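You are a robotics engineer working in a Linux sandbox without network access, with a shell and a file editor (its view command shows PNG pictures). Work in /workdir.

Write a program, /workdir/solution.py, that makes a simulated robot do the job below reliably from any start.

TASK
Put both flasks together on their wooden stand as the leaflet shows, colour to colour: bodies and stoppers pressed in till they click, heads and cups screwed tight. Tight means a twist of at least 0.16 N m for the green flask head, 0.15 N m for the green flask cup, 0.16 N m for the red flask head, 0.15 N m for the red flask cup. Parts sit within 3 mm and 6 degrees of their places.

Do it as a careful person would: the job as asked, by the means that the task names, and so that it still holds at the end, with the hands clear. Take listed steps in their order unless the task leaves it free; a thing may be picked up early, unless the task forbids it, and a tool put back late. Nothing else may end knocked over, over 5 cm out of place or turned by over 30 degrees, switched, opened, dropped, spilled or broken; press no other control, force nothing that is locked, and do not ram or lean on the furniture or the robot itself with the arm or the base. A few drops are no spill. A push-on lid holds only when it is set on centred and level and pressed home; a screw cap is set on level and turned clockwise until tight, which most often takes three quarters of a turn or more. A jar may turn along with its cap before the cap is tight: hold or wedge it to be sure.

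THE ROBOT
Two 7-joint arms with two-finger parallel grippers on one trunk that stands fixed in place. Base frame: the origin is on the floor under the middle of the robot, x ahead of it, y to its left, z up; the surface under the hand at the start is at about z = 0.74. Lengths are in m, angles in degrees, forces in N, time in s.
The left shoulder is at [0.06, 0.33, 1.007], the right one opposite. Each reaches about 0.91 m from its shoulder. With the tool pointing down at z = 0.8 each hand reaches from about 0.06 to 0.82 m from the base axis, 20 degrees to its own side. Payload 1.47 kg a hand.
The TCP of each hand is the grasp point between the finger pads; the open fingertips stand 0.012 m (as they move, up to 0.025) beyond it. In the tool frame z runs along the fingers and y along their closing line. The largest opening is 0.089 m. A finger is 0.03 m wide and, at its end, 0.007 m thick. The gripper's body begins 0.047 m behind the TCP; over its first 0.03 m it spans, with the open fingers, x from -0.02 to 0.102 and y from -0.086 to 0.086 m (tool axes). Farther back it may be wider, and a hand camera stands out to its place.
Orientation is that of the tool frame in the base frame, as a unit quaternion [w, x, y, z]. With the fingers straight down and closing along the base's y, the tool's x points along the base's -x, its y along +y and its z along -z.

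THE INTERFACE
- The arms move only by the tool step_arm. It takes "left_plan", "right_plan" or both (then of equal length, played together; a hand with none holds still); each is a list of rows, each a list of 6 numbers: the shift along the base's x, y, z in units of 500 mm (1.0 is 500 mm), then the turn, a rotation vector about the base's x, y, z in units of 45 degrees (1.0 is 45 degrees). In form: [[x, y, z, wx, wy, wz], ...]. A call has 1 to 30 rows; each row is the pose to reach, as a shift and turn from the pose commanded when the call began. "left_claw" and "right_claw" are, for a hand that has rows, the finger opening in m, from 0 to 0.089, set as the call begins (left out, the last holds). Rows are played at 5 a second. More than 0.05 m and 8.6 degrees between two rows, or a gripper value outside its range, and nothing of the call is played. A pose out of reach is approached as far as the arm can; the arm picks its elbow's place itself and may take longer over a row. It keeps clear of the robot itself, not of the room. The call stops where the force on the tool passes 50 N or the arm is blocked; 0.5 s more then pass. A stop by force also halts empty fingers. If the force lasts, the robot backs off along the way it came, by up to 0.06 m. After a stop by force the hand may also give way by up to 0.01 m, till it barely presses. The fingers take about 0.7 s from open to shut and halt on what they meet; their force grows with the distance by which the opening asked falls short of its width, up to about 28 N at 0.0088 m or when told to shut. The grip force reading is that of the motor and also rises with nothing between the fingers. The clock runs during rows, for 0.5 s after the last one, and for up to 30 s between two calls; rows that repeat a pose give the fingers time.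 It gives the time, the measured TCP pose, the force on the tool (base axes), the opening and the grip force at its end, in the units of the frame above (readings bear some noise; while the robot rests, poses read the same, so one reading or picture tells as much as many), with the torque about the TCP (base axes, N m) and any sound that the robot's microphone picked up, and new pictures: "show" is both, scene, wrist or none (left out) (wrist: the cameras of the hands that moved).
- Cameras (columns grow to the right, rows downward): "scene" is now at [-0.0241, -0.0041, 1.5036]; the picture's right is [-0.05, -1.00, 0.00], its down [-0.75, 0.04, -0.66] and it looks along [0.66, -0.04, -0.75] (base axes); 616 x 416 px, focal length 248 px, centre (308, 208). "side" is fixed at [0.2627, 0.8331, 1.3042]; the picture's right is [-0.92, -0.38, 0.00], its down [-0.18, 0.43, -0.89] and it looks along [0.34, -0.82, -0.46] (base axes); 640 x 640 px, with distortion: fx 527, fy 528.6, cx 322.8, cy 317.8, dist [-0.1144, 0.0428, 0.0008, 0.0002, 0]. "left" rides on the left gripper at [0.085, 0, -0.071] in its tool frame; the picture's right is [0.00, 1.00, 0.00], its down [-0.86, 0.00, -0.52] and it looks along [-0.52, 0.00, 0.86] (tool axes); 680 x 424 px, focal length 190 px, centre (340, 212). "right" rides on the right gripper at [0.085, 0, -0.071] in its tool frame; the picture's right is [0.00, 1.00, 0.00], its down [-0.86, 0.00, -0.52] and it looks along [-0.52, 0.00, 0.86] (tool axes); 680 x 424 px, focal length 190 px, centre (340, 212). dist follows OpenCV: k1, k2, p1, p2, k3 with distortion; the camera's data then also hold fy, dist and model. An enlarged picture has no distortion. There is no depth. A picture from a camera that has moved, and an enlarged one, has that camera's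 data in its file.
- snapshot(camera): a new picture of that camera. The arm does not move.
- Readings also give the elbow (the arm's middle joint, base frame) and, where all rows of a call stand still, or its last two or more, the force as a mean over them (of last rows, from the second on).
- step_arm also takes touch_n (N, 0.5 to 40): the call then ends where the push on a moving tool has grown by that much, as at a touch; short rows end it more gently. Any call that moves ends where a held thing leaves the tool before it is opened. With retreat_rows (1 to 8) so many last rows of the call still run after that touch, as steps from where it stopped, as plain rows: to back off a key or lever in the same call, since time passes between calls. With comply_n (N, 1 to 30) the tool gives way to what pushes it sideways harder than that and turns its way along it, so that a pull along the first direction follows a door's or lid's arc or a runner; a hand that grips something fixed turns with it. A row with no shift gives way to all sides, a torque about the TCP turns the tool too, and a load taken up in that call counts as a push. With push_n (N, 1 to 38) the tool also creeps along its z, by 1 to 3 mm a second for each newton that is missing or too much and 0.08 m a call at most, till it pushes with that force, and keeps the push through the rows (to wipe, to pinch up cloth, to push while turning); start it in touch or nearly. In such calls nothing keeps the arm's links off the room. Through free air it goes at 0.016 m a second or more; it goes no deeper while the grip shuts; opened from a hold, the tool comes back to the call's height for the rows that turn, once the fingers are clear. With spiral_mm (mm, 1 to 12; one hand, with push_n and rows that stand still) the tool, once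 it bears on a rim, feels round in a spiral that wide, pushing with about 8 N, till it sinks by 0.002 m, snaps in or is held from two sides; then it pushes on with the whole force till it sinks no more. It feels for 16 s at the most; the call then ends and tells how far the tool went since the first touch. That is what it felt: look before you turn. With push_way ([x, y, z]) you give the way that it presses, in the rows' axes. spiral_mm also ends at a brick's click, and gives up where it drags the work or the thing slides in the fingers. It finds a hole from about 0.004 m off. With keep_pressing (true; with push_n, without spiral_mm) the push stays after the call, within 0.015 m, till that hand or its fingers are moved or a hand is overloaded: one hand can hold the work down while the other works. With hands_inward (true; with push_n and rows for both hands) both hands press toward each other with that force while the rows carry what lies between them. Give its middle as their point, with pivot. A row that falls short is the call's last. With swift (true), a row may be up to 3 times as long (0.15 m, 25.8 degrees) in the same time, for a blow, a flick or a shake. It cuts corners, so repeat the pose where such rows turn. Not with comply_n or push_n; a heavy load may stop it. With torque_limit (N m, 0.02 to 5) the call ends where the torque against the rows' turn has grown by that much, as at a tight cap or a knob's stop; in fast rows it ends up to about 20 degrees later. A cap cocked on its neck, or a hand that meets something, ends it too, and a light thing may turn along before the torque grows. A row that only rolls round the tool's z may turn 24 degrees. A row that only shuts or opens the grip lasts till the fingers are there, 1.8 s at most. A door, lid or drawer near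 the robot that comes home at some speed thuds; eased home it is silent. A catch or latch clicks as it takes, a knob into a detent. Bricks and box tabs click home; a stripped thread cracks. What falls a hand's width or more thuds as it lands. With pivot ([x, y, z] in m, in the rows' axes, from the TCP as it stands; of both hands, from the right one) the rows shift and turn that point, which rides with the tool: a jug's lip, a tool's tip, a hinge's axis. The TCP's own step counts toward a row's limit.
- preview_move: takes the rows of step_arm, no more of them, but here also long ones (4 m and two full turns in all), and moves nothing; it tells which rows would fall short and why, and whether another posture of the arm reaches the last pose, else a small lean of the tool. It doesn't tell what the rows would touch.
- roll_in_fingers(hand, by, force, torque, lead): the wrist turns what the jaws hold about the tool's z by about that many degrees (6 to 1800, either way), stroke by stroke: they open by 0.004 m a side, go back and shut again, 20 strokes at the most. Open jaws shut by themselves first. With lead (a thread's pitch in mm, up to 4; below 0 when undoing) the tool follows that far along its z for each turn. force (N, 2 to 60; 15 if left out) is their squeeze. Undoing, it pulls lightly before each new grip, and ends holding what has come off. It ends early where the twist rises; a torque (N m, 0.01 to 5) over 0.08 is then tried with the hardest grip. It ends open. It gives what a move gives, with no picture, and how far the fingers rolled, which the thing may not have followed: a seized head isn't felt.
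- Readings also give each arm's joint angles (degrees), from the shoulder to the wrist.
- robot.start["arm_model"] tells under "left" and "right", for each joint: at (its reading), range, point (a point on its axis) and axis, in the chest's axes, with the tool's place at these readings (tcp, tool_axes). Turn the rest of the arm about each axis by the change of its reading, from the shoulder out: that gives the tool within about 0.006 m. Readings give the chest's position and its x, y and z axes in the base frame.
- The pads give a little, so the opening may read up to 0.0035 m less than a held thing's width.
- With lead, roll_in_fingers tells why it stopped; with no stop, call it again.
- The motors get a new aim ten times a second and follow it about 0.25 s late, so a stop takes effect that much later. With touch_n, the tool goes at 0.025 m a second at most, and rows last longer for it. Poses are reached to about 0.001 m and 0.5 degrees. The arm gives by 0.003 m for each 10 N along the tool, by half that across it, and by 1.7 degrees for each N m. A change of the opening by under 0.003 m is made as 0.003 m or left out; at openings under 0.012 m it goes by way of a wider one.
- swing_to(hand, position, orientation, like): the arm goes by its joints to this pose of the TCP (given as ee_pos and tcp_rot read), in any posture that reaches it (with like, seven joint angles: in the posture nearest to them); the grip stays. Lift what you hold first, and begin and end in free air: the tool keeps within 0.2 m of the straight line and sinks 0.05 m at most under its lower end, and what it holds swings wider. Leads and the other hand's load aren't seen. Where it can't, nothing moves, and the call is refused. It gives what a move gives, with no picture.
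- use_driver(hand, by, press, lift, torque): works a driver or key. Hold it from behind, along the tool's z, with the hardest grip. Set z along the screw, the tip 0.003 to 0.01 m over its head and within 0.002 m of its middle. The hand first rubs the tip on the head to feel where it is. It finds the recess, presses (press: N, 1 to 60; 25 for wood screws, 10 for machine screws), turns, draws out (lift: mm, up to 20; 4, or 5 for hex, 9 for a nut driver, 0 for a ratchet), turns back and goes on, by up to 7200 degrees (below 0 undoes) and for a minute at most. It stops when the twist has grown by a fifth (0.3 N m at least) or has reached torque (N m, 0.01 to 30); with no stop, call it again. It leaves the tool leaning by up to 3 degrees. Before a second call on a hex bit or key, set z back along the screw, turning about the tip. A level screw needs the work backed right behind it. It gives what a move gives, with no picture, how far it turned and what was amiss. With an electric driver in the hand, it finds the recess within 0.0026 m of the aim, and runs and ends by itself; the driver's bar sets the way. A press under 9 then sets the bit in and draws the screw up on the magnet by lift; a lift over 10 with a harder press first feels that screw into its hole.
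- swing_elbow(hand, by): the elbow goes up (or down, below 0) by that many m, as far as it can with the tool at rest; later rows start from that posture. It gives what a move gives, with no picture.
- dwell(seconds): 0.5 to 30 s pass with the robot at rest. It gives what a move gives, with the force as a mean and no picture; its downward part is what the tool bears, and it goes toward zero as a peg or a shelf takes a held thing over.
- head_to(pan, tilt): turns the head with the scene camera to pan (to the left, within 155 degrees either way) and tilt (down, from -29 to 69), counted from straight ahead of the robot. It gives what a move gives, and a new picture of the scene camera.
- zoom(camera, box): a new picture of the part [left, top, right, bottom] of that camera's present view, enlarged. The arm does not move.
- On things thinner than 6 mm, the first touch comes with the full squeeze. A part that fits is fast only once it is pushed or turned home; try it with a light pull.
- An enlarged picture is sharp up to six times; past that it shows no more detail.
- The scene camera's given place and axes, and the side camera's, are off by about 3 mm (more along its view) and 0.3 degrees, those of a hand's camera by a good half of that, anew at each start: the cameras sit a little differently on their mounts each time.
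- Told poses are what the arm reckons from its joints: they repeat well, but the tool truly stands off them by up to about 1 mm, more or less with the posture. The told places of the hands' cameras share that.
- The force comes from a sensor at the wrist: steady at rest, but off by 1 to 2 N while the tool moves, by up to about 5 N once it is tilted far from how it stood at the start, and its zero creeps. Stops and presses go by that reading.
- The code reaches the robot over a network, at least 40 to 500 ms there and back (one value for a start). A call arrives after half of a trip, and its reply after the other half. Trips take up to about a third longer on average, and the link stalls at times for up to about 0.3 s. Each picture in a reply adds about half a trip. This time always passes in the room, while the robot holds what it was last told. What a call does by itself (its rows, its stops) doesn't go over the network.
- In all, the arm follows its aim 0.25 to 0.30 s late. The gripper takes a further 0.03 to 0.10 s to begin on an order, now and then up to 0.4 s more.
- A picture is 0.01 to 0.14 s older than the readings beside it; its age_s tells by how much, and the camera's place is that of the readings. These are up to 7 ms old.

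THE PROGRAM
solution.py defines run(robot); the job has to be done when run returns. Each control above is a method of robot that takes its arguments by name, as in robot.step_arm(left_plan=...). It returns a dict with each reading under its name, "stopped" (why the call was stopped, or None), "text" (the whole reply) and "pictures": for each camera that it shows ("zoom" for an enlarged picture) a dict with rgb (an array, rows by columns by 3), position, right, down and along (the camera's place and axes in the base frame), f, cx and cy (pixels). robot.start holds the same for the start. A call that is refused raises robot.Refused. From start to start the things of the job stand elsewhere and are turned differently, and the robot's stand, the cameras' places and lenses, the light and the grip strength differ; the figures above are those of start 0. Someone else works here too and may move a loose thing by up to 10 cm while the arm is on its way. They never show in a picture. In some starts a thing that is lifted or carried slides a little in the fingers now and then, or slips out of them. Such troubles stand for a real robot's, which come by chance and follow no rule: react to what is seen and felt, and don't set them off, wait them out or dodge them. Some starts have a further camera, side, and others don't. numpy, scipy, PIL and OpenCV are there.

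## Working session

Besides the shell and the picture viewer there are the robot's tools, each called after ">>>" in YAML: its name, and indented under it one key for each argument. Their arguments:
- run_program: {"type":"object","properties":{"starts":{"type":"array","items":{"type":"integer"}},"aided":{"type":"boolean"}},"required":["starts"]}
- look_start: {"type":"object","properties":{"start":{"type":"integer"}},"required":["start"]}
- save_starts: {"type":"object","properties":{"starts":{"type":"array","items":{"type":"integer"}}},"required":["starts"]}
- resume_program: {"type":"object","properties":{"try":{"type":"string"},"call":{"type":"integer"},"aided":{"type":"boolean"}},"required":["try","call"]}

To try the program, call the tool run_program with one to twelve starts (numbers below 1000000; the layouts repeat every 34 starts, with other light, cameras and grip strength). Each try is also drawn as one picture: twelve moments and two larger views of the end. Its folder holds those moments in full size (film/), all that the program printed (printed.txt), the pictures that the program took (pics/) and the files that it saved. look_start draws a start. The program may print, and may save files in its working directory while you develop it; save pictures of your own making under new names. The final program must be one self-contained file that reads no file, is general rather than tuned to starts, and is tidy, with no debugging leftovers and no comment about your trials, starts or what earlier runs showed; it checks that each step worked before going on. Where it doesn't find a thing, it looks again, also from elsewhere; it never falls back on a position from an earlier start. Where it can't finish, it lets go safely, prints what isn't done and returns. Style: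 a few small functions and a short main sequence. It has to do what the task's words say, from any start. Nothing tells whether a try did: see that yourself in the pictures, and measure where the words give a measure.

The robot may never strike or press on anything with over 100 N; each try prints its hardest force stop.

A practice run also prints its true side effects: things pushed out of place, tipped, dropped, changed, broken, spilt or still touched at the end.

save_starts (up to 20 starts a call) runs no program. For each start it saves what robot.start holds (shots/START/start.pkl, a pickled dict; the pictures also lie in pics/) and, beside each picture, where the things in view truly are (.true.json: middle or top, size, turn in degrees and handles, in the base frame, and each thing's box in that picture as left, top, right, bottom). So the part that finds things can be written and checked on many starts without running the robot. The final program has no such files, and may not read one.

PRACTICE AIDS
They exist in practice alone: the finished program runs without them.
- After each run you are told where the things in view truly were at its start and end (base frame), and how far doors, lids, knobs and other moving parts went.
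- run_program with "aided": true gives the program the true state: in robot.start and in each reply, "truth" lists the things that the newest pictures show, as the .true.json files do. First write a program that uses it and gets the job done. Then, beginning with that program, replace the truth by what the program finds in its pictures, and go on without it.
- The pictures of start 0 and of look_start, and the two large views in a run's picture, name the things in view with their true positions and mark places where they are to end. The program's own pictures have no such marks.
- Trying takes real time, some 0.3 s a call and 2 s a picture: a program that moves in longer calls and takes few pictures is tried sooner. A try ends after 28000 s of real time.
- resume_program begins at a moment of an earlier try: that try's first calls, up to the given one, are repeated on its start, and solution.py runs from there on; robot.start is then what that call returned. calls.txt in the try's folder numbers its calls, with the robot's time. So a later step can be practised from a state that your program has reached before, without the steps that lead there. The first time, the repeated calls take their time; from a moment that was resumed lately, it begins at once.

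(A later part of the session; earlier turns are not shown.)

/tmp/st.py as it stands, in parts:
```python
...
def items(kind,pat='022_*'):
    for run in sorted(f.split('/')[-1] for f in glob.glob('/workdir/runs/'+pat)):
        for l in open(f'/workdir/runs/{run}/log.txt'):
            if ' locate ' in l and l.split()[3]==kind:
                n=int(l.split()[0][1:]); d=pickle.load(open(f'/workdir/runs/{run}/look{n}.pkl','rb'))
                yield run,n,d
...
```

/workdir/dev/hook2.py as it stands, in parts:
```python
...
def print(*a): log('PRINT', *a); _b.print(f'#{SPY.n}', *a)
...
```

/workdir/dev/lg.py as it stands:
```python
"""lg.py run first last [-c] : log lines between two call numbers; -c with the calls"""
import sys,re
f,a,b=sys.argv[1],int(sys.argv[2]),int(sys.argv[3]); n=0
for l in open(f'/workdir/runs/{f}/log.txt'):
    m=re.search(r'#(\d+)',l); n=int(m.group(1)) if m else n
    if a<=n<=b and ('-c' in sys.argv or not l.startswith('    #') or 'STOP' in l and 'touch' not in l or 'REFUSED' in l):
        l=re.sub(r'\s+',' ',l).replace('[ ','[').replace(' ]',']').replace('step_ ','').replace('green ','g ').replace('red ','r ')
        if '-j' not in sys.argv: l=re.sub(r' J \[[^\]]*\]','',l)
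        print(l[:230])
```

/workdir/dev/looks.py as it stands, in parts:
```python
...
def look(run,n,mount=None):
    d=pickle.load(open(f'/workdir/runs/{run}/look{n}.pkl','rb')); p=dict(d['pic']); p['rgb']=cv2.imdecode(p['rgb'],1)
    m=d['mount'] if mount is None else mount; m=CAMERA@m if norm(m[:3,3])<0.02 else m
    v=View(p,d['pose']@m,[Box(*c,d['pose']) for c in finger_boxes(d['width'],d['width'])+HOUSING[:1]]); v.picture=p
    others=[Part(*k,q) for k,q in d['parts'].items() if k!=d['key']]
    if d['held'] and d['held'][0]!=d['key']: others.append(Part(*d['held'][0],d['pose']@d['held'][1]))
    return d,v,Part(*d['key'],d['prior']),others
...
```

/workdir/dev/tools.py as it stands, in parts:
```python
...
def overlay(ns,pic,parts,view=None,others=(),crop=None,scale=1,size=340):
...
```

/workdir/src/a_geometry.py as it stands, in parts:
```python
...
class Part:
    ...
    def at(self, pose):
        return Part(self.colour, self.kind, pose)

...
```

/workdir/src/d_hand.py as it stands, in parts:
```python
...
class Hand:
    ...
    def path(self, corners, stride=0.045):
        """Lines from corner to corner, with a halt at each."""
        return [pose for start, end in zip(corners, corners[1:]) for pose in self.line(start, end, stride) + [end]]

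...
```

>>> run_program:
  starts: [83,86,89,90,93,95,97,101,68,69,71,77]
  aided: true

```text
start 83: the program ran to its end; ended at 1171 s after 529 calls; force stops 0; side effects: none; picture: runs/028_start83/film.png
truly, at the start (base frame, m): green flask boot middle [0.513, 0.185, 0.759], turned -90.0 degrees; green carry ring middle [0.476, -0.268, 0.753], turned -79.0 degrees; small tea strainer middle [0.637, -0.351, 0.771], turned -22.0 degrees; red flask boot middle [0.438, -0.063, 0.755], turned 43.0 degrees; red carry ring middle [0.459, 0.354, 0.753], turned -157.0 degrees; large tea strainer middle [0.693, 0.273, 0.771], turned -90.0 degrees; green flask body middle [0.622, 0.28, 0.773], turned 69.0 degrees; green flask head middle [0.698, 0.335, 0.768], turned -170.0 degrees; green spout stopper middle [0.659, 0.438, 0.749], turned 18.0 degrees; green flask cup middle [0.675, -0.279, 0.764], turned -146.0 degrees; red flask body middle [0.581, -0.248, 0.776], turned 50.0 degrees; red flask head middle [0.694, -0.159, 0.768], turned 17.0 degrees; red spout stopper middle [0.725, -0.072, 0.758], turned 174.0 degrees; red flask cup middle [0.681, 0.18, 0.764], turned 57.0 degrees; flask stand middle [0.603, 0.01, 0.758], turned -90.0 degrees; flask kit board middle [0.603, 0.01, 0.747], turned -90.0 degrees
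truly, at the end (base frame, m): green flask boot middle [0.604, 0.071, 0.771], turned -113.0 degrees; green carry ring middle [0.604, 0.08, 0.869], turned 91.0 degrees; small tea strainer middle [0.604, 0.072, 0.875], turned 17.0 degrees; red flask boot middle [0.605, -0.05, 0.771], turned 9.0 degrees; red carry ring middle [0.605, -0.058, 0.887], turned -91.0 degrees; large tea strainer middle [0.605, -0.05, 0.893], turned -171.0 degrees; green flask body middle [0.604, 0.071, 0.826], turned 73.0 degrees; green flask head middle [0.604, 0.071, 0.894], turned 169.0 degrees; green spout stopper middle [0.604, 0.071, 0.914], turned -76.0 degrees; green flask cup middle [0.604, 0.071, 0.917], turned -99.0 degrees; red flask body middle [0.605, -0.05, 0.835], turned -90.0 degrees; red flask head middle [0.605, -0.05, 0.912], turned 45.0 degrees; red spout stopper middle [0.605, -0.05, 0.932], turned -163.0 degrees; red flask cup middle [0.605, -0.05, 0.935], turned 18.0 degrees
#109 green body: the left hand did not get through
#111 green body: it slipped out of the fingers
#529 Both flasks are put together.
end t1171 calls 529

start 86: the program ran to its end; ended at 1296 s after 597 calls; force stops 0; side effects: none; picture: runs/028_start86/film.png
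truly, at the start (base frame, m): green flask boot middle [0.459, 0.126, 0.758], turned -95.0 degrees; green carry ring middle [0.341, -0.206, 0.744], turned 71.0 degrees; small tea strainer middle [0.662, -0.218, 0.771], turned 129.0 degrees; red flask boot middle [0.459, -0.193, 0.758], turned 67.0 degrees; red carry ring middle [0.495, 0.307, 0.753], turned -150.0 degrees; large tea strainer middle [0.723, 0.241, 0.771], turned 99.0 degrees; green flask body middle [0.726, 0.153, 0.773], turned 6.0 degrees; green flask head middle [0.587, 0.256, 0.768], turned 134.0 degrees; green spout stopper middle [0.591, 0.134, 0.758], turned -146.0 degrees; green flask cup middle [0.756, -0.092, 0.761], turned -142.0 degrees; red flask body middle [0.675, -0.331, 0.776], turned -65.0 degrees; red flask head middle [0.603, -0.303, 0.768], turned -90.0 degrees; red spout stopper middle [0.693, 0.012, 0.758], turned 172.0 degrees; red flask cup middle [0.693, 0.309, 0.764], turned 2.0 degrees; flask stand middle [0.603, -0.04, 0.758], turned -90.0 degrees; flask kit board middle [0.603, -0.04, 0.747], turned -90.0 degrees
truly, at the end (base frame, m): green flask boot middle [0.603, 0.021, 0.771], turned -62.0 degrees; green carry ring middle [0.603, 0.029, 0.869], turned 89.0 degrees; small tea strainer middle [0.603, 0.02, 0.875], turned -179.0 degrees; red flask boot middle [0.605, -0.1, 0.771], turned 28.0 degrees; red carry ring middle [0.605, -0.108, 0.886], turned -87.0 degrees; large tea strainer middle [0.605, -0.1, 0.893], turned 69.0 degrees; green flask body middle [0.603, 0.021, 0.826], turned 27.0 degrees; green flask head middle [0.603, 0.021, 0.894], turned 104.0 degrees; green spout stopper middle [0.603, 0.021, 0.914], turned -177.0 degrees; green flask cup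 middle [0.603, 0.021, 0.917], turned -102.0 degrees; red flask body middle [0.605, -0.1, 0.835], turned 115.0 degrees; red flask head middle [0.605, -0.1, 0.911], turned -66.0 degrees; red spout stopper middle [0.605, -0.1, 0.932], turned 124.0 degrees; red flask cup middle [0.605, -0.1, 0.935], turned -33.0 degrees
#597 Both flasks are put together.
end t1296 calls 597

start 89: the program ran to its end; ended at 1404 s after 688 calls; force stops 0; side effects: none; picture: runs/028_start89/film.png
truly, at the start (base frame, m): green flask boot middle [0.478, 0.127, 0.759], turned 5.0 degrees; green carry ring middle [0.491, -0.351, 0.753], turned 175.0 degrees; small tea strainer middle [0.719, -0.114, 0.771], turned 69.0 degrees; red flask boot middle [0.446, -0.216, 0.756], turned -54.0 degrees; red carry ring middle [0.452, 0.292, 0.751], turned 106.0 degrees; large tea strainer middle [0.661, 0.338, 0.771], turned 35.0 degrees; green flask body middle [0.714, 0.171, 0.773], turned 167.0 degrees; green flask head middle [0.603, 0.223, 0.768], turned -90.0 degrees; green spout stopper middle [0.707, 0.243, 0.758], turned -10.0 degrees; green flask cup middle [0.698, -0.407, 0.764], turned 22.0 degrees; red flask body middle [0.591, -0.416, 0.776], turned 128.0 degrees; red flask head middle [0.648, -0.313, 0.768], turned -72.0 degrees; red spout stopper middle [0.694, 0.023, 0.758], turned 75.0 degrees; red flask cup middle [0.603, 0.135, 0.764], turned -90.0 degrees; flask stand middle [0.603, -0.04, 0.758], turned -90.0 degrees; flask kit board middle [0.603, -0.04, 0.747], turned -90.0 degrees
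truly, at the end (base frame, m): green flask boot middle [0.603, 0.02, 0.771], turned -10.0 degrees; green carry ring middle [0.603, 0.028, 0.869], turned 89.0 degrees; small tea strainer middle [0.604, 0.019, 0.875], turned 118.0 degrees; red flask boot middle [0.604, -0.1, 0.771], turned -58.0 degrees; red carry ring middle [0.604, -0.108, 0.887], turned -90.0 degrees; large tea strainer middle [0.604, -0.1, 0.893], turned 5.0 degrees; green flask body middle [0.603, 0.02, 0.826], turned -124.0 degrees; green flask head middle [0.603, 0.02, 0.894], turned -106.0 degrees; green spout stopper middle [0.603, 0.02, 0.914], turned -21.0 degrees; green flask cup middle [0.603, 0.02, 0.917], turned 79.0 degrees; red flask body middle [0.604, -0.1, 0.835], turned 142.0 degrees; red flask head middle [0.604, -0.1, 0.912], turned -47.0 degrees; red spout stopper middle [0.604, -0.1, 0.932], turned 44.0 degrees; red flask cup middle [0.604, -0.1, 0.935], turned -100.0 degrees
#97 red boot: it is no longer where it was
#142 green body: it slipped out of the fingers
#188 green body: it slipped out of the fingers
#437 green head: it found no way there; nothing moved
#688 Both flasks are put together.
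end t1404 calls 688

start 90: the program ran to its end; ended at 1178 s after 555 calls; force stops 0; side effects: none; picture: runs/028_start90/film.png
truly, at the start (base frame, m): green flask boot middle [0.472, -0.02, 0.759], turned -15.0 degrees; green carry ring middle [0.449, -0.286, 0.75], turned -111.0 degrees; small tea strainer middle [0.742, -0.041, 0.771], turned -37.0 degrees; red flask boot middle [0.496, -0.126, 0.759], turned -40.0 degrees; red carry ring middle [0.555, 0.349, 0.753], turned -1.0 degrees; large tea strainer middle [0.706, 0.403, 0.771], turned 93.0 degrees; green flask body middle [0.713, 0.229, 0.773], turned -79.0 degrees; green flask head middle [0.63, 0.356, 0.768], turned 85.0 degrees; green spout stopper middle [0.587, 0.442, 0.758], turned 30.0 degrees; green flask cup middle [0.689, -0.186, 0.764], turned -110.0 degrees; red flask body middle [0.703, -0.268, 0.776], turned 154.0 degrees; red flask head middle [0.574, -0.261, 0.768], turned 45.0 degrees; red spout stopper middle [0.704, 0.085, 0.758], turned 159.0 degrees; red flask cup middle [0.615, 0.263, 0.764], turned 128.0 degrees; flask stand middle [0.603, 0.06, 0.758], turned -90.0 degrees; flask kit board middle [0.603, 0.06, 0.747], turned -90.0 degrees
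truly, at the end (base frame, m): green flask boot middle [0.604, 0.121, 0.771], turned -34.0 degrees; green carry ring middle [0.604, 0.13, 0.869], turned 92.0 degrees; small tea strainer middle [0.605, 0.121, 0.875], turned -9.0 degrees; red flask boot middle [0.604, 0.001, 0.771], turned -10.0 degrees; red carry ring middle [0.605, -0.007, 0.887], turned -92.0 degrees; large tea strainer middle [0.605, 0.001, 0.893], turned 62.0 degrees; green flask body middle [0.604, 0.121, 0.826], turned -75.0 degrees; green flask head middle [0.604, 0.121, 0.894], turned 65.0 degrees; green spout stopper middle [0.604, 0.121, 0.914], turned 9.0 degrees; green flask cup middle [0.604, 0.121, 0.917], turned -71.0 degrees; red flask body middle [0.604, 0.001, 0.835], turned 112.0 degrees; red flask head middle [0.604, 0.001, 0.912], turned 77.0 degrees; red spout stopper middle [0.604, 0.001, 0.932], turned 129.0 degrees; red flask cup middle [0.604, 0.001, 0.935], turned 103.0 degrees
#555 Both flasks are put together.
end t1178 calls 555

start 93: the program ran to its end; ended at 1153 s after 525 calls; force stops 0; side effects: none; picture: runs/028_start93/film.png
truly, at the start (base frame, m): green flask boot middle [0.413, 0.162, 0.75], turned -169.0 degrees; green carry ring middle [0.374, -0.076, 0.744], turned 175.0 degrees; small tea strainer middle [0.601, -0.155, 0.771], turned 158.0 degrees; red flask boot middle [0.51, -0.242, 0.759], turned -74.0 degrees; red carry ring middle [0.461, 0.279, 0.753], turned -65.0 degrees; large tea strainer middle [0.689, 0.203, 0.771], turned -94.0 degrees; green flask body middle [0.613, 0.302, 0.773], turned -19.0 degrees; green flask head middle [0.716, 0.348, 0.768], turned 119.0 degrees; green spout stopper middle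 [0.626, 0.38, 0.758], turned 116.0 degrees; green flask cup middle [0.718, 0.085, 0.764], turned 64.0 degrees; red flask body middle [0.744, -0.271, 0.776], turned 53.0 degrees; red flask head middle [0.625, -0.358, 0.768], turned -69.0 degrees; red spout stopper middle [0.709, -0.084, 0.758], turned -45.0 degrees; red flask cup middle [0.606, 0.204, 0.764], turned -18.0 degrees; flask stand middle [0.603, 0.01, 0.758], turned -90.0 degrees; flask kit board middle [0.603, 0.01, 0.747], turned -90.0 degrees
truly, at the end (base frame, m): green flask boot middle [0.603, 0.071, 0.771], turned 165.0 degrees; green carry ring middle [0.602, 0.08, 0.869], turned 90.0 degrees; small tea strainer middle [0.603, 0.07, 0.875], turned 153.0 degrees; red flask boot middle [0.604, -0.049, 0.771], turned -51.0 degrees; red carry ring middle [0.603, -0.058, 0.887], turned -91.0 degrees; large tea strainer middle [0.604, -0.05, 0.893], turned -134.0 degrees; green flask body middle [0.603, 0.071, 0.826], turned 57.0 degrees; green flask head middle [0.603, 0.071, 0.894], turned 48.0 degrees; green spout stopper middle [0.603, 0.071, 0.914], turned 89.0 degrees; green flask cup middle [0.603, 0.071, 0.917], turned 56.0 degrees; red flask body middle [0.604, -0.049, 0.835], turned -174.0 degrees; red flask head middle [0.604, -0.049, 0.912], turned -44.0 degrees; red spout stopper middle [0.604, -0.049, 0.932], turned -23.0 degrees; red flask cup middle [0.604, -0.049, 0.935], turned -55.0 degrees
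#525 Both flasks are put together.
end t1153 calls 525

start 95: the program ran to its end; ended at 1151 s after 594 calls; force stops 0; side effects: none; picture: runs/028_start95/film.png
truly, at the start (base frame, m): green flask boot middle [0.521, 0.119, 0.759], turned -91.0 degrees; green carry ring middle [0.515, -0.382, 0.753], turned -19.0 degrees; small tea strainer middle [0.645, -0.433, 0.771], turned 175.0 degrees; red flask boot middle [0.481, -0.277, 0.759], turned -108.0 degrees; red carry ring middle [0.49, 0.35, 0.753], turned 168.0 degrees; large tea strainer middle [0.689, 0.257, 0.771], turned 95.0 degrees; green flask body middle [0.675, 0.16, 0.773], turned 83.0 degrees; green flask head middle [0.603, 0.223, 0.768], turned -90.0 degrees; green spout stopper middle [0.624, 0.404, 0.749], turned 80.0 degrees; green flask cup middle [0.735, 0.023, 0.764], turned 101.0 degrees; red flask body middle [0.736, -0.296, 0.776], turned -100.0 degrees; red flask head middle [0.655, -0.309, 0.768], turned 8.0 degrees; red spout stopper middle [0.717, -0.062, 0.758], turned -150.0 degrees; red flask cup middle [0.603, 0.135, 0.764], turned -90.0 degrees; flask stand middle [0.603, -0.04, 0.758], turned -90.0 degrees; flask kit board middle [0.603, -0.04, 0.747], turned -90.0 degrees
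truly, at the end (base frame, m): green flask boot middle [0.604, 0.021, 0.771], turned -122.0 degrees; green carry ring middle [0.604, 0.029, 0.869], turned 90.0 degrees; small tea strainer middle [0.604, 0.021, 0.875], turned -153.0 degrees; red flask boot middle [0.603, -0.099, 0.771], turned -85.0 degrees; red carry ring middle [0.603, -0.108, 0.887], turned -90.0 degrees; large tea strainer middle [0.603, -0.099, 0.893], turned 65.0 degrees; green flask body middle [0.604, 0.021, 0.826], turned 171.0 degrees; green flask head middle [0.604, 0.021, 0.894], turned -118.0 degrees; green spout stopper middle [0.604, 0.021, 0.914], turned 50.0 degrees; green flask cup middle [0.604, 0.021, 0.917], turned 84.0 degrees; red flask body middle [0.603, -0.099, 0.835], turned -77.0 degrees; red flask head middle [0.603, -0.099, 0.912], turned 32.0 degrees; red spout stopper middle [0.603, -0.099, 0.932], turned -128.0 degrees; red flask cup middle [0.603, -0.099, 0.935], turned -109.0 degrees
#69 green boot: the fingers met something on the way to it
#75 green boot: it is no longer where it was
#594 Both flasks are put together.
end t1151 calls 594

start 97: the program ran to its end; ended at 1189 s after 607 calls; force stops 0; side effects: none; picture: runs/028_start97/film.png
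truly, at the start (base frame, m): green flask boot middle [0.526, 0.027, 0.759], turned -93.0 degrees; green carry ring middle [0.503, -0.369, 0.751], turned -44.0 degrees; small tea strainer middle [0.69, -0.427, 0.771], turned -47.0 degrees; red flask boot middle [0.545, -0.512, 0.759], turned 69.0 degrees; red carry ring middle [0.527, 0.111, 0.753], turned -7.0 degrees; large tea strainer middle [0.652, 0.125, 0.771], turned -18.0 degrees; green flask body middle [0.755, 0.186, 0.773], turned 143.0 degrees; green flask head middle [0.727, 0.341, 0.759], turned 119.0 degrees; green spout stopper middle [0.691, 0.181, 0.758], turned 46.0 degrees; green flask cup middle [0.763, -0.132, 0.764], turned -33.0 degrees; red flask body middle [0.702, -0.331, 0.776], turned -128.0 degrees; red flask head middle [0.76, -0.235, 0.768], turned 170.0 degrees; red spout stopper middle [0.705, -0.507, 0.758], turned -26.0 degrees; red flask cup middle [0.744, 0.057, 0.764], turned -127.0 degrees; folded yellow t-shirt middle [0.708, 0.728, 0.778], turned -89.0 degrees; folded yellow t-shirt middle [0.712, 0.731, 0.758], turned -91.0 degrees
truly, at the end (base frame, m): green flask boot middle [0.654, -0.078, 0.771], turned -67.0 degrees; green carry ring middle [0.654, -0.07, 0.869], turned 90.0 degrees; small tea strainer middle [0.654, -0.079, 0.875], turned -33.0 degrees; red flask boot middle [0.653, -0.199, 0.771], turned 111.0 degrees; red carry ring middle [0.653, -0.207, 0.887], turned -91.0 degrees; large tea strainer middle [0.653, -0.199, 0.893], turned -55.0 degrees; green flask body middle [0.654, -0.078, 0.826], turned -20.0 degrees; green flask head middle [0.654, -0.078, 0.894], turned 92.0 degrees; green spout stopper middle [0.654, -0.078, 0.914], turned 13.0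 degrees; green flask cup middle [0.654, -0.078, 0.917], turned 2.0 degrees; red flask body middle [0.653, -0.199, 0.835], turned -21.0 degrees; red flask head middle [0.653, -0.199, 0.912], turned -176.0 degrees; red spout stopper middle [0.653, -0.199, 0.932], turned -10.0 degrees; red flask cup middle [0.653, -0.199, 0.935], turned -161.0 degrees
#607 Both flasks are put together.
end t1189 calls 607

start 101: the program ran to its end; ended at 317 s after 201 calls; force stops 0; side effects: vf body b is still touched; picture: runs/028_start101/film.png
truly, at the start (base frame, m): green flask boot middle [0.481, 0.101, 0.759], turned 77.0 degrees; green carry ring middle [0.437, -0.263, 0.748], turned 37.0 degrees; small tea strainer middle [0.566, -0.421, 0.771], turned 146.0 degrees; red flask boot middle [0.482, -0.152, 0.759], turned -48.0 degrees; red carry ring middle [0.485, 0.222, 0.753], turned 31.0 degrees; large tea strainer middle [0.628, 0.424, 0.762], turned -52.0 degrees; green flask body middle [0.728, 0.29, 0.773], turned 175.0 degrees; green flask head middle [0.623, 0.236, 0.768], turned -138.0 degrees; green spout stopper middle [0.733, 0.128, 0.758], turned 166.0 degrees; green flask cup middle [0.757, -0.209, 0.761], turned -20.0 degrees; red flask body middle [0.686, -0.426, 0.776], turned 43.0 degrees; red flask head middle [0.699, -0.313, 0.768], turned 4.0 degrees; red spout stopper middle [0.685, -0.251, 0.758], turned -171.0 degrees; red flask cup middle [0.627, 0.143, 0.764], turned 3.0 degrees; flask stand middle [0.603, -0.04, 0.758], turned -90.0 degrees; flask kit board middle [0.603, -0.04, 0.747], turned -90.0 degrees
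truly, at the end (base frame, m): green flask boot middle [0.603, 0.02, 0.771], turned 49.0 degrees; green carry ring middle [0.437, -0.263, 0.748], turned 37.0 degrees; small tea strainer middle [0.557, -0.417, 0.771], turned 141.0 degrees; red flask boot middle [0.603, -0.101, 0.771], turned -25.0 degrees; red carry ring middle [0.485, 0.222, 0.753], turned 31.0 degrees; large tea strainer middle [0.628, 0.424, 0.762], turned -52.0 degrees; green flask body middle [0.603, 0.02, 0.826], turned 65.0 degrees; green flask head middle [0.623, 0.236, 0.768], turned -138.0 degrees; green spout stopper middle [0.733, 0.128, 0.758], turned 166.0 degrees; green flask cup middle [0.758, -0.209, 0.761], turned -20.0 degrees; red flask body middle [0.459, -0.611, 0.767], turned 45.0 degrees; red flask head middle [0.699, -0.313, 0.768], turned 4.0 degrees; red spout stopper middle [0.685, -0.251, 0.758], turned -171.0 degrees; red flask cup middle [0.627, 0.143, 0.764], turned 3.0 degrees
#155 red body: it slipped out of the fingers
#179 red body: there is no clear way for the right hand
#180 red body: there is no clear way for the right hand
#181 red body: there is no clear way for the right hand
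#182 red body: there is no clear way for the right hand
#183 red body: there is no clear way for the right hand
#184 red body: there is no clear way for the right hand
#185 red body: there is no clear way for the right hand
#186 green ring: there is no clear way for the right hand
#187 green ring: there is no clear way for the right hand
#188 green ring: there is no clear way for the right hand
#189 green ring: there is no clear way for the right hand
#190 green ring: there is no clear way for the right hand
#191 green ring: there is no clear way for the right hand
#192 green ring: there is no clear way for the right hand
#193 green ring: there is no clear way for the right hand
#194 hands: there is no clear way for the right hand
#195 hands: there is no clear way for the right hand
#196 hands: there is no clear way for the right hand
#197 hands: there is no clear way for the right hand
#198 hands: there is no clear way for the right hand
#199 hands: there is no clear way for the right hand
#200 hands: there is no clear way for the right hand
#201 hands: there is no clear way for the right hand
#201 Not done: red body, green ring, red ring, green strainer, red strainer, green head, red head, green stopper, red stopper, green cup, red cup
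end t273 calls 201

start 68: the program ran to its end; ended at 1140 s after 581 calls; force stops 0; side effects: none; picture: runs/028_start68/film.png
truly, at the start (base frame, m): green flask boot middle [0.475, 0.119, 0.759], turned -178.0 degrees; green carry ring middle [0.474, -0.177, 0.753], turned -163.0 degrees; small tea strainer middle [0.59, -0.255, 0.771], turned -94.0 degrees; red flask boot middle [0.549, -0.356, 0.759], turned -126.0 degrees; red carry ring middle [0.463, 0.245, 0.754], turned -3.0 degrees; large tea strainer middle [0.675, 0.391, 0.762], turned -140.0 degrees; green flask body middle [0.631, 0.175, 0.773], turned -76.0 degrees; green flask head middle [0.682, 0.271, 0.768], turned -123.0 degrees; green spout stopper middle [0.61, 0.09, 0.758], turned 105.0 degrees; green flask cup middle [0.676, -0.482, 0.764], turned 57.0 degrees; red flask body middle [0.7, -0.092, 0.82], turned -4.0 degrees; red flask head middle [0.706, -0.179, 0.768], turned -24.0 degrees; red spout stopper middle [0.706, -0.288, 0.758], turned 31.0 degrees; red flask cup middle [0.718, 0.097, 0.764], turned 120.0 degrees; flask stand middle [0.603, -0.09, 0.758], turned -90.0 degrees; flask kit board middle [0.603, -0.09, 0.747], turned -90.0 degrees
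truly, at the end (base frame, m): green flask boot middle [0.604, -0.028, 0.771], turned 175.0 degrees; green carry ring middle [0.604, -0.02, 0.869], turned 91.0 degrees; small tea strainer middle [0.604, -0.028, 0.875], turned -110.0 degrees; red flask boot middle [0.604, -0.148, 0.771], turned -138.0 degrees; red carry ring middle [0.604, -0.156, 0.887], turned -90.0 degrees; large tea strainer middle [0.604, -0.148, 0.893], turned -145.0 degrees; green flask body middle [0.604, -0.028, 0.826], turned 61.0 degrees; green flask head middle [0.604, -0.028, 0.894], turned -159.0 degrees; green spout stopper middle [0.604, -0.028, 0.914], turned 69.0 degrees; green flask cup middle [0.604, -0.028, 0.917], turned 89.0 degrees; red flask body middle [0.604, -0.148, 0.835], turned 14.0 degrees; red flask head middle [0.604, -0.148, 0.912], turned -5.0 degrees; red spout stopper middle [0.604, -0.148, 0.932], turned 44.0 degrees; red flask cup middle [0.604, -0.148, 0.935], turned 82.0 degrees
#106 green body: the right hand did not get through
#108 green body: it slipped out of the fingers
#299 red strainer: it slipped out of the fingers
#581 Both flasks are put together.
end t1140 calls 581

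start 69: the program ran to its end; ended at 810 s after 405 calls; force stops 0; side effects: none; picture: runs/028_start69/film.png
truly, at the start (base frame, m): green flask boot middle [0.38, 0.185, 0.75], turned 118.0 degrees; green carry ring middle [0.362, -0.168, 0.744], turned -140.0 degrees; small tea strainer middle [0.599, -0.147, 0.771], turned -83.0 degrees; red flask boot middle [0.512, -0.276, 0.759], turned -88.0 degrees; red carry ring middle [0.455, 0.291, 0.752], turned 30.0 degrees; large tea strainer middle [0.695, 0.322, 0.771], turned -96.0 degrees; green flask body middle [0.698, 0.145, 0.773], turned -121.0 degrees; green flask head middle [0.64, 0.477, 0.759], turned -100.0 degrees; green spout stopper middle [0.61, 0.388, 0.758], turned 135.0 degrees; green flask cup middle [0.672, -0.25, 0.764], turned -90.0 degrees; red flask body middle [0.741, -0.051, 0.777], turned -19.0 degrees; red flask head middle [0.679, -0.348, 0.768], turned -93.0 degrees; red spout stopper middle [0.575, -0.295, 0.758], turned 13.0 degrees; red flask cup middle [0.629, 0.182, 0.764], turned -78.0 degrees; flask stand middle [0.603, 0.01, 0.758], turned -90.0 degrees; flask kit board middle [0.603, 0.01, 0.747], turned -90.0 degrees
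truly, at the end (base frame, m): green flask boot middle [0.604, 0.072, 0.771], turned 139.0 degrees; green carry ring middle [0.362, -0.168, 0.744], turned -140.0 degrees; small tea strainer middle [0.599, -0.147, 0.771], turned -83.0 degrees; red flask boot middle [0.604, -0.047, 0.771], turned -62.0 degrees; red carry ring middle [0.603, -0.056, 0.887], turned -92.0 degrees; large tea strainer middle [0.604, -0.048, 0.893], turned -135.0 degrees; green flask body middle [0.684, 0.146, 0.773], turned 178.0 degrees; green flask head middle [0.64, 0.477, 0.759], turned -100.0 degrees; green spout stopper middle [0.61, 0.388, 0.758], turned 135.0 degrees; green flask cup middle [0.672, -0.25, 0.764], turned -90.0 degrees; red flask body middle [0.604, -0.047, 0.835], turned -75.0 degrees; red flask head middle [0.604, -0.047, 0.912], turned -66.0 degrees; red spout stopper middle [0.604, -0.047, 0.932], turned 27.0 degrees; red flask cup middle [0.604, -0.047, 0.935], turned -112.0 degrees
#118 green body: the fingers met something on the way to it
#126 green body: the fingers met something on the way to it
#134 green body: the fingers met something on the way to it
#142 green body: the fingers met something on the way to it
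#150 green body: the fingers met something on the way to it
#158 green body: the fingers met something on the way to it
#166 green body: the fingers met something on the way to it
#174 green body: the fingers met something on the way to it
#180 red body: it is no longer where it was
#405 Not done: green body, green ring, green strainer, green head, green stopper, green cup
end t810 calls 405

start 71: the program ran to its end; ended at 1918 s after 1007 calls; force stops 0; side effects: vf cup a on the floor; picture: runs/028_start71/film.png
truly, at the start (base frame, m): green flask boot middle [0.509, -0.17, 0.758], turned 99.0 degrees; green carry ring middle [0.609, -0.489, 0.754], turned 138.0 degrees; small tea strainer middle [0.656, -0.261, 0.771], turned -41.0 degrees; red flask boot middle [0.508, -0.253, 0.758], turned -24.0 degrees; red carry ring middle [0.532, 0.284, 0.753], turned -125.0 degrees; large tea strainer middle [0.736, 0.236, 0.771], turned -35.0 degrees; green flask body middle [0.651, 0.318, 0.772], turned 89.0 degrees; green flask head middle [0.656, 0.157, 0.768], turned 101.0 degrees; green spout stopper middle [0.807, 0.222, 0.75], turned -105.0 degrees; green flask cup middle [0.68, -0.364, 0.764], turned 138.0 degrees; red flask body middle [0.776, -0.358, 0.776], turned 174.0 degrees; red flask head middle [0.8, -0.187, 0.767], turned -177.0 degrees; red spout stopper middle [0.725, -0.455, 0.758], turned 58.0 degrees; red flask cup middle [0.653, 0.085, 0.764], turned -90.0 degrees
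truly, at the end (base frame, m): green flask boot middle [0.654, -0.029, 0.771], turned 76.0 degrees; green carry ring middle [0.656, -0.021, 0.869], turned 73.0 degrees; small tea strainer middle [0.654, -0.029, 0.875], turned 7.0 degrees; red flask boot middle [0.655, -0.149, 0.771], turned -5.0 degrees; red carry ring middle [0.654, -0.158, 0.887], turned -92.0 degrees; large tea strainer middle [0.655, -0.15, 0.893], turned -79.0 degrees; green flask body middle [0.654, -0.029, 0.826], turned -147.0 degrees; green flask head middle [0.654, -0.029, 0.894], turned 119.0 degrees; green spout stopper middle [0.654, -0.029, 0.914], turned -49.0 degrees; green flask cup middle [0.215, -0.626, 0.024], turned 63.0 degrees; red flask body middle [0.655, -0.149, 0.835], turned -87.0 degrees; red flask head middle [0.655, -0.149, 0.912], turned -135.0 degrees; red spout stopper middle [0.655, -0.149, 0.932], turned 64.0 degrees; red flask cup middle [0.655, -0.149, 0.935], turned -96.0 degrees
#125 green body: it slipped out of the fingers
#193 red body: it is no longer where it was
#219 red body: it slipped out of the fingers
#220 red body: the right hand did not get through
#262 red body: it slipped out of the fingers
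#629 green cup: it is no longer where it was
#674 green cup: it is not seen in its place
#719 green cup: it is not seen in its place
#764 green cup: it is not seen in its place
#809 green cup: it is not seen in its place
#854 green cup: it is not seen in its place
#899 green cup: it is not seen in its place
#944 green cup: it is not seen in its place
#1007 Not done: green cup
end t1918 calls 1007

start 77: the program ran to its end; ended at 1224 s after 592 calls; force stops 0; side effects: none; picture: runs/028_start77/film.png
truly, at the start (base frame, m): green flask boot middle [0.468, 0.203, 0.759], turned 176.0 degrees; green carry ring middle [0.387, -0.149, 0.744], turned 118.0 degrees; small tea strainer middle [0.627, -0.382, 0.757], turned -175.0 degrees; red flask boot middle [0.456, 0.001, 0.757], turned -98.0 degrees; red carry ring middle [0.555, 0.315, 0.753], turned -161.0 degrees; large tea strainer middle [0.715, 0.172, 0.771], turned -67.0 degrees; green flask body middle [0.726, 0.252, 0.773], turned -162.0 degrees; green flask head middle [0.68, 0.45, 0.768], turned -13.0 degrees; green spout stopper middle [0.63, 0.36, 0.758], turned -161.0 degrees; green flask cup middle [0.741, -0.13, 0.764], turned -144.0 degrees; red flask body middle [0.717, -0.03, 0.776], turned 165.0 degrees; red flask head middle [0.742, -0.245, 0.768], turned 108.0 degrees; red spout stopper middle [0.717, -0.313, 0.758], turned 30.0 degrees; red flask cup middle [0.634, 0.224, 0.764], turned 147.0 degrees; flask stand middle [0.603, 0.06, 0.758], turned -90.0 degrees; flask kit board middle [0.603, 0.06, 0.747], turned -90.0 degrees
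truly, at the end (base frame, m): green flask boot middle [0.601, 0.12, 0.771], turned 157.0 degrees; green carry ring middle [0.601, 0.128, 0.869], turned 90.0 degrees; small tea strainer middle [0.601, 0.12, 0.875], turned -144.0 degrees; red flask boot middle [0.602, 0.0, 0.771], turned -68.0 degrees; red carry ring middle [0.602, -0.008, 0.887], turned -90.0 degrees; large tea strainer middle [0.602, 0.0, 0.893], turned -96.0 degrees; green flask body middle [0.601, 0.12, 0.826], turned -10.0 degrees; green flask head middle [0.601, 0.12, 0.894], turned -33.0 degrees; green spout stopper middle [0.601, 0.12, 0.914], turned -174.0 degrees; green flask cup middle [0.601, 0.12, 0.917], turned -100.0 degrees; red flask body middle [0.602, 0.0, 0.835], turned -128.0 degrees; red flask head middle [0.602, 0.0, 0.912], turned 140.0 degrees; red spout stopper middle [0.602, 0.0, 0.932], turned 63.0 degrees; red flask cup middle [0.602, 0.0, 0.935], turned 122.0 degrees
#344 green head: it found no way there; nothing moved
#592 Both flasks are put together.
end t1224 calls 592
```

```bash
cd /workdir; python3 dev/lg.py 028_start101 144 181 -c | cut -c1-190
```

```text
 #144 locate g body 1.08 moved [-0.3 0.6 1.1] [602.8 20.4 826.4] t0.2 ERR [-0.2 0.4 0.4] t0 
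 #145 t229 r plan=3 [602.6 19.3 1019.5] F [0.1 -0.1 -0.1] Tz 0.00 w 69.9 
 #146 t232 swing r [329.6 -420.2 1029.9] F [0.3 -0.3 -0.3] Tz 0.00 w 69.5 
 mount r body (after #146, t232) 
 pick r body (after #146, t232) 
 #147 preview right every row is in reach 
 plan right direct=False cost 51 pitch 45 tilt 45 yaw -39 gap 9 roomy=True 0.4s 
 #148 t235 r plan=10 claw=0.072 [661.7 -405.8 853.7] F [0.4 -0.1 -0.4] Tz -0.01 w 72.8 
 #149 inspect r body [88.1 88.1 88.1 39.9] moved [2.9 4.8 0.] [688.8 -421.3 776.] t89.9 ERR [-0.2 0.7 0.] t90 
 #150 preview right every row is in reach 
 plan right direct=False cost 47 pitch 45 tilt 45 yaw -39 gap 9 roomy=True 0.3s 
 #151 t237 r plan=2 claw=0.072 [663.2 -401.5 853.3] F [0.5 -0.5 -0.6] Tz 0.02 w 72.8 
 #152 t241 r plan=3 touch_n=5 [663.8 -400.4 782.7] F [0.5 -0.3 -0.1] Tz 0.00 w 72.8 
 #153 t242 r plan=1 claw=0.0 [663.6 -400.4 782.8] F [1. -0.2 -0.3] Tz 0.00 w 52.8 
 put_down right (after #153, t242) 
 #154 preview right every row is in reach 
 #155 t244 r plan=20 [650.6 -388.8 862.6] F [0.5 -0.3 -0.2] Tz -0.02 w 0.0 STOP stopped in row 4 (right hand): the held thing left the tool; 
PRINT r body: it slipped out of the fingers 
 #156 t245 r plan=5 [650.6 -388.9 1028.6] F [0.5 -0.4 -0.6] Tz 0.00 w 0.0 
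 #157 t248 swing r [330.2 -419.6 1030.] F [0.2 -0.4 -0.1] Tz 0.00 w 0.0 
 mount r body (after #157, t248) 
 search (after #157, t248) 
 #158 t249 l plan=1 claw=0.089 [330.8 419.1 1029.7] F [-0.4 0.1 0.6] Tz 0.00 w 88.7 
 #159 t251 swing l [482.7 78.4 1070.] F [-0.1 -0.7 0.4] Tz 0.03 w 88.3 
 #161 t252 swing l [483. 401.1 1069.7] F [-0.4 -0.8 1.1] Tz 0.05 w 88.7 
 #163 t254 swing l [329.9 420. 1029.6] F [-0.7 -0.2 -0.1] Tz 0.01 w 88.7 
 #164 t256 r plan=1 claw=0.089 [329.7 -419.6 1029.8] F [0.4 -0.2 -0.3] Tz 0.01 w 88.7 
 #165 t257 swing r [482.6 -159. 1070.1] F [0.3 -0.3 -0.3] Tz 0.02 w 88.7 
 #167 t260 swing r [483. -479.4 1070.] F [0.5 0. -0.4] Tz 0.00 w 88.7 
 #171 t262 swing r [330.1 -419.1 1030.2] F [0.2 -0.4 0.2] Tz 0.00 w 88.7 
 identify 2 views; missing 
 r body [459.8 -610.6 767.1] t90.2 ERR [-0.2 -0.6 0.1] t90 
 pick r body (after #171, t262) 
 #172 preview right every row is in reach 
 plan right direct=False cost 35 pitch 60 tilt 30 yaw -46 gap 9 roomy=True 0.3s 
 #173 t265 r plan=9 claw=0.072 [439. -589.7 845.6] F [0.2 -0.1 -0.4] Tz 0.00 w 72.0 
 #174 inspect r body [93.5 93.1 93.1 69.3] moved [-0. 0.8 -0.1] [459.8 -609.9 767.] t90.0 ERR [-0.2 0.1 0.] t90 
 #175 preview right every row is in reach 
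 plan right direct=False cost 30 pitch 60 tilt 30 yaw -46 gap 9 roomy=True 0.3s 
 #176 t268 r plan=2 claw=0.072 [438.9 -588.2 845.6] F [0.3 -0.5 -0.3] Tz 0.02 w 72.0 
 #177 t271 r plan=3 touch_n=5 [438.5 -589.1 776.1] F [0.3 -0.3 -0.2] Tz 0.00 w 72.0 
 #178 t273 r plan=1 claw=0.0 [438.4 -588.9 776.1] F [0.6 -0.2 -0.3] Tz 0.04 w 54.0 
 put_down right (after #178, t273) 
 #179 preview right every row is in reach 
PRINT r body: there is no clear way for the right hand 
 put_down right (after #179, t273) 
 #180 preview right every row is in reach 
PRINT r body: there is no clear way for the right hand 
 put_down right (after #180, t273) 
 #181 preview right every row is in reach 
PRINT r body: there is no clear way for the right hand 
 put_down right (after #181, t273) 
```

```bash
cd /workdir && python3 dev/lg.py 028_start69 108 136 -c | cut -c1-190; python3 dev/lg.py 028_start69 137 176 | grep "plan\|inspect\|STOP" | cut -c1-190;  python3 dev/lg.py 028_start69 177 200 | cut -c1-190
```

```text
 #108 t185 r plan=1 claw=0.078 [604.6 -50.5 791.3] F [0.2 0.2 -0.2] Tz 0.01 w 78.0 
 in_place right r boot (after #108, t185) 
 #109 t187 r plan=6 claw=0.07 [603.2 -49.9 828.6] F [0.2 0.2 0.2] Tz 0.00 w 70.1 
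 #110 locate r boot 1.63 moved [0.6 0.1 -0.] [603.6 -49.8 770.8] t0.3 ERR [0.6 0.2 -0.2] t0 
 #111 t190 r plan=6 [602.8 -49.8 1019.3] F [0.2 0.2 -0.1] Tz 0.00 w 70.1 
 #112 t192 swing r [329.8 -420. 1029.5] F [0.5 0.7 0.2] Tz 0.00 w 70.1 
 mount g body (after #112, t192) 
 pick g body (after #112, t192) 
 #113 preview right every row is in reach 
 plan right direct=False cost 97 pitch 45 tilt 45 yaw 88 gap 9 roomy=True 0.5s 
 #114 t197 r plan=17 claw=0.066 [695.1 124.2 861.3] F [0.8 -0.1 0.3] Tz 0.11 w 66.0 
 #115 inspect g body [90.1 89.8 84.9 56.7] moved [-10.8 -1.9 0.1] [684.8 145. 773.4] t90.6 ERR [0.8 -1. 0.4] t90 
 #116 preview right every row is in reach 
 plan right direct=False cost 88 pitch 45 tilt 46 yaw 88 gap 9 roomy=True 0.2s 
 #117 t199 r plan=2 claw=0.066 [683.8 121.5 859.8] F [0.1 0.2 -0.1] Tz 0.04 w 66.0 
 #118 t202 r plan=3 touch_n=5 [683.6 123. 807.8] F [-0.8 0.6 2.] Tz 0.10 w 65.5 STOP stopped in row 2 (right hand): the force on the tool changed 
PRINT g body: the fingers met something on the way to it 
 #119 t205 r plan=8 [683.2 122.3 1024.9] F [0.6 0.2 0.4] Tz 0.09 w 66.0 
 #120 t207 swing r [329.7 -419.8 1029.3] F [0.4 0.2 0.] Tz 0.01 w 66.0 
 mount g body (after #120, t207) 
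 pick g body (after #120, t207) 
 #121 preview left every row is in reach 
 plan left direct=False cost 110 pitch 60 tilt 31 yaw -92 gap 9 roomy=True 0.7s 
 #122 t213 l plan=16 claw=0.066 [684.8 130.4 864.4] F [0.1 0. 0.] Tz 0.01 w 66.0 
 #123 inspect g body [100.1 99.9 21.4 5.] moved [-0.2 0.3 -0.3] [684.6 145.3 773.1] t89.9 ERR [0.6 -0.7 0.1] t90 
 #124 preview left every row is in reach 
 plan left direct=False cost 100 pitch 60 tilt 30 yaw -92 gap 9 roomy=True 0.3s 
 #125 t215 l plan=2 claw=0.066 [684.1 130.2 866.7] F [0. -0.1 0.3] Tz 0.00 w 66.0 
 #126 t219 l plan=3 touch_n=5 [684. 130.3 805.8] F [0.3 -0.2 0.3] Tz 0.03 w 66.0 STOP stopped in row 2 (left hand): the force on the tool changed 
PRINT g body: the fingers met something on the way to it 
 #127 t221 l plan=8 [646.9 149.3 1024.3] F [0.1 0.1 0.1] Tz 0.01 w 66.0 
 #128 t224 swing l [329.8 420.1 1029.7] F [0.3 0.2 -0.1] Tz 0.01 w 66.0 
 mount g body (after #128, t224) 
 pick g body (after #128, t224) 
 #129 preview right every row is in reach 
 plan right direct=False cost 246 pitch 45 tilt 45 yaw 88 gap 9 roomy=True 0.7s 
 #130 t229 r plan=16 claw=0.066 [683.9 122.2 860.4] F [0.5 -0.1 -0.1] Tz 0.07 w 66.0 
 #131 inspect g body [84.1 84.1 56.5 29.1] moved [0.3 -0.2 0.2] [684.9 145.1 773.3] t90.5 ERR [0.9 -0.9 0.3] t90 
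 #132 preview right every row is in reach 
 plan right direct=False cost 238 pitch 45 tilt 45 yaw 88 gap 9 roomy=True 0.4s 
 #133 t232 r plan=2 claw=0.066 [683.6 122.2 860.5] F [0.6 0.2 -0.3] Tz 0.10 w 66.0 
 #134 t235 r plan=3 touch_n=5 [684.5 122.5 807.7] F [0. 0.5 1.4] Tz 0.08 w 66.0 STOP stopped in row 2 (right hand): the force on the tool changed 
PRINT g body: the fingers met something on the way to it 
 #135 t238 r plan=8 [684.3 121.6 1024.6] F [0.3 0.2 0.1] Tz 0.06 w 66.0 
 #136 t240 swing r [329.5 -420.2 1029.9] F [0.2 0.3 0.2] Tz 0.00 w 66.0 
 mount g body (after #136, t240) 
 pick g body (after #136, t240) 
 plan left direct=False cost 260 pitch 60 tilt 30 yaw -92 gap 9 roomy=True 0.7s 
 #139 inspect g body [99.8 98.8 14.3 9.2] moved [-0.7 -0.7 -0.1] [684.2 144.4 773.2] t89.8 ERR [0.2 -1.6 0.2] t90 
 plan left direct=False cost 250 pitch 60 tilt 30 yaw -92 gap 9 roomy=True 0.5s 
 plan right direct=False cost 395 pitch 45 tilt 45 yaw 88 gap 9 roomy=True 0.8s 
 #147 inspect g body [86.8 86.5 61. 56.] moved [1.1 0.6 0.2] [685.3 145. 773.4] t90.6 ERR [1.3 -1. 0.4] t90 
 plan right direct=False cost 388 pitch 45 tilt 46 yaw 88 gap 9 roomy=True 0.3s 
 plan left direct=False cost 410 pitch 60 tilt 31 yaw -92 gap 9 roomy=True 0.9s 
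 #155 inspect g body [97. 96.6 14.4 5.8] moved [-0.6 0.7 -0.2] [684.7 145.7 773.2] t89.9 ERR [0.7 -0.3 0.2] t90 
 plan left direct=False cost 400 pitch 60 tilt 30 yaw -92 gap 9 roomy=True 0.4s 
 plan right direct=False cost 546 pitch 45 tilt 45 yaw 88 gap 9 roomy=True 0.8s 
 #163 inspect g body [83.4 83.3 56.1 39.6] moved [-0.6 -1. 0.2] [684.1 144.7 773.3] t90.5 ERR [0.1 -1.3 0.3] t90 
 plan right direct=False cost 538 pitch 45 tilt 45 yaw 88 gap 9 roomy=True 0.5s 
 plan left direct=False cost 560 pitch 60 tilt 30 yaw -92 gap 9 roomy=True 1.1s 
 #171 inspect g body [98.2 98.1 23.2 5.5] moved [0.1 0.1 -0.2] [684.2 144.7 773.1] t89.9 ERR [0.2 -1.3 0.1] t90 
 plan left direct=False cost 550 pitch 60 tilt 30 yaw -92 gap 9 roomy=True 0.6s 
 plan left direct=False cost 37 pitch 45 tilt 37 yaw -19 gap 9 roomy=True 0.8s 
 #180 locate r body -0.05 None 
 #180 inspect r body FAILED [-5.5 -5.6 -6.5] [737.3 -47.8 777.3] t81.8 ERR [-56.7 -145.8 8.3] t88 
PRINT r body: it is no longer where it was 
 mount r body (after #182, t333) 
 search (after #182, t333) 
 identify 2 views; missing 
 r body [791.8 92.9 772.] t87.6 ERR [-2.2 -5.1 3.] t88 
 pick r body (after #196, t349) 
 plan left direct=False cost 183 pitch 45 tilt 50 yaw -30 gap 9 roomy=True 1.6s 
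 #199 inspect r body [80.6 80.5 49.1 28.8 13.4] moved [1. 4.8 0.7] [792.9 97.7 772.7] t88.1 ERR [-1.1 -0.3 3.7] t88 
 plan left direct=False cost 150 pitch 45 tilt 51 yaw -30 gap 9 roomy=True 0.8s 
```

```bash
cd /workdir && cat > /tmp/r2.py <<'E'
import sys; sys.path.insert(0,'/workdir/dev')
from looks import *
np.set_printoptions(precision=1,suppress=True)
ims=[]
for n in (115,123):
    d,v,p,o=look('028_start69',n); s=p.at(d['seen']); print(s.axis, s.foot*1e3,{k:(t['centre'],t['tilt'],t['yaw']) for k,t in d['truth'].items() if 'body' in k})
    im=overlay(ns,v.picture,[s],v,o); ims.append(cv2.resize(im,(760,475)))
cv2.imwrite('/tmp/o.png',np.hstack(ims)[...,::-1])
E
python3 /tmp/r2.py; python3 dev/lg.py 028_start69 55 75 | grep " g body\| r body\|identify"| cut -c1-170
```

```text
[-0. -1. -0.] [687.5 206.9 774. ] {'green flask body': ([0.684, 0.146, 0.773], 90, 178.0), 'red flask body': ([0.788, 0.096, 0.772], 86, -100.0)}
[-0. -1.  0.] [686.8 207.2 773. ] {'green flask body': ([0.684, 0.146, 0.773], 90, 178.0), 'red flask body': ([0.789, 0.094, 0.772], 86, -101.0)}
 identify 21 views; missing r ring 
 g body [695.6 146.9 773.3] t89.7 ERR [-2.4 1.9 0.3] t90 
 r body [737.3 -47.8 777.3] t81.8 ERR [-3.7 3.2 0.3] t82 
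```

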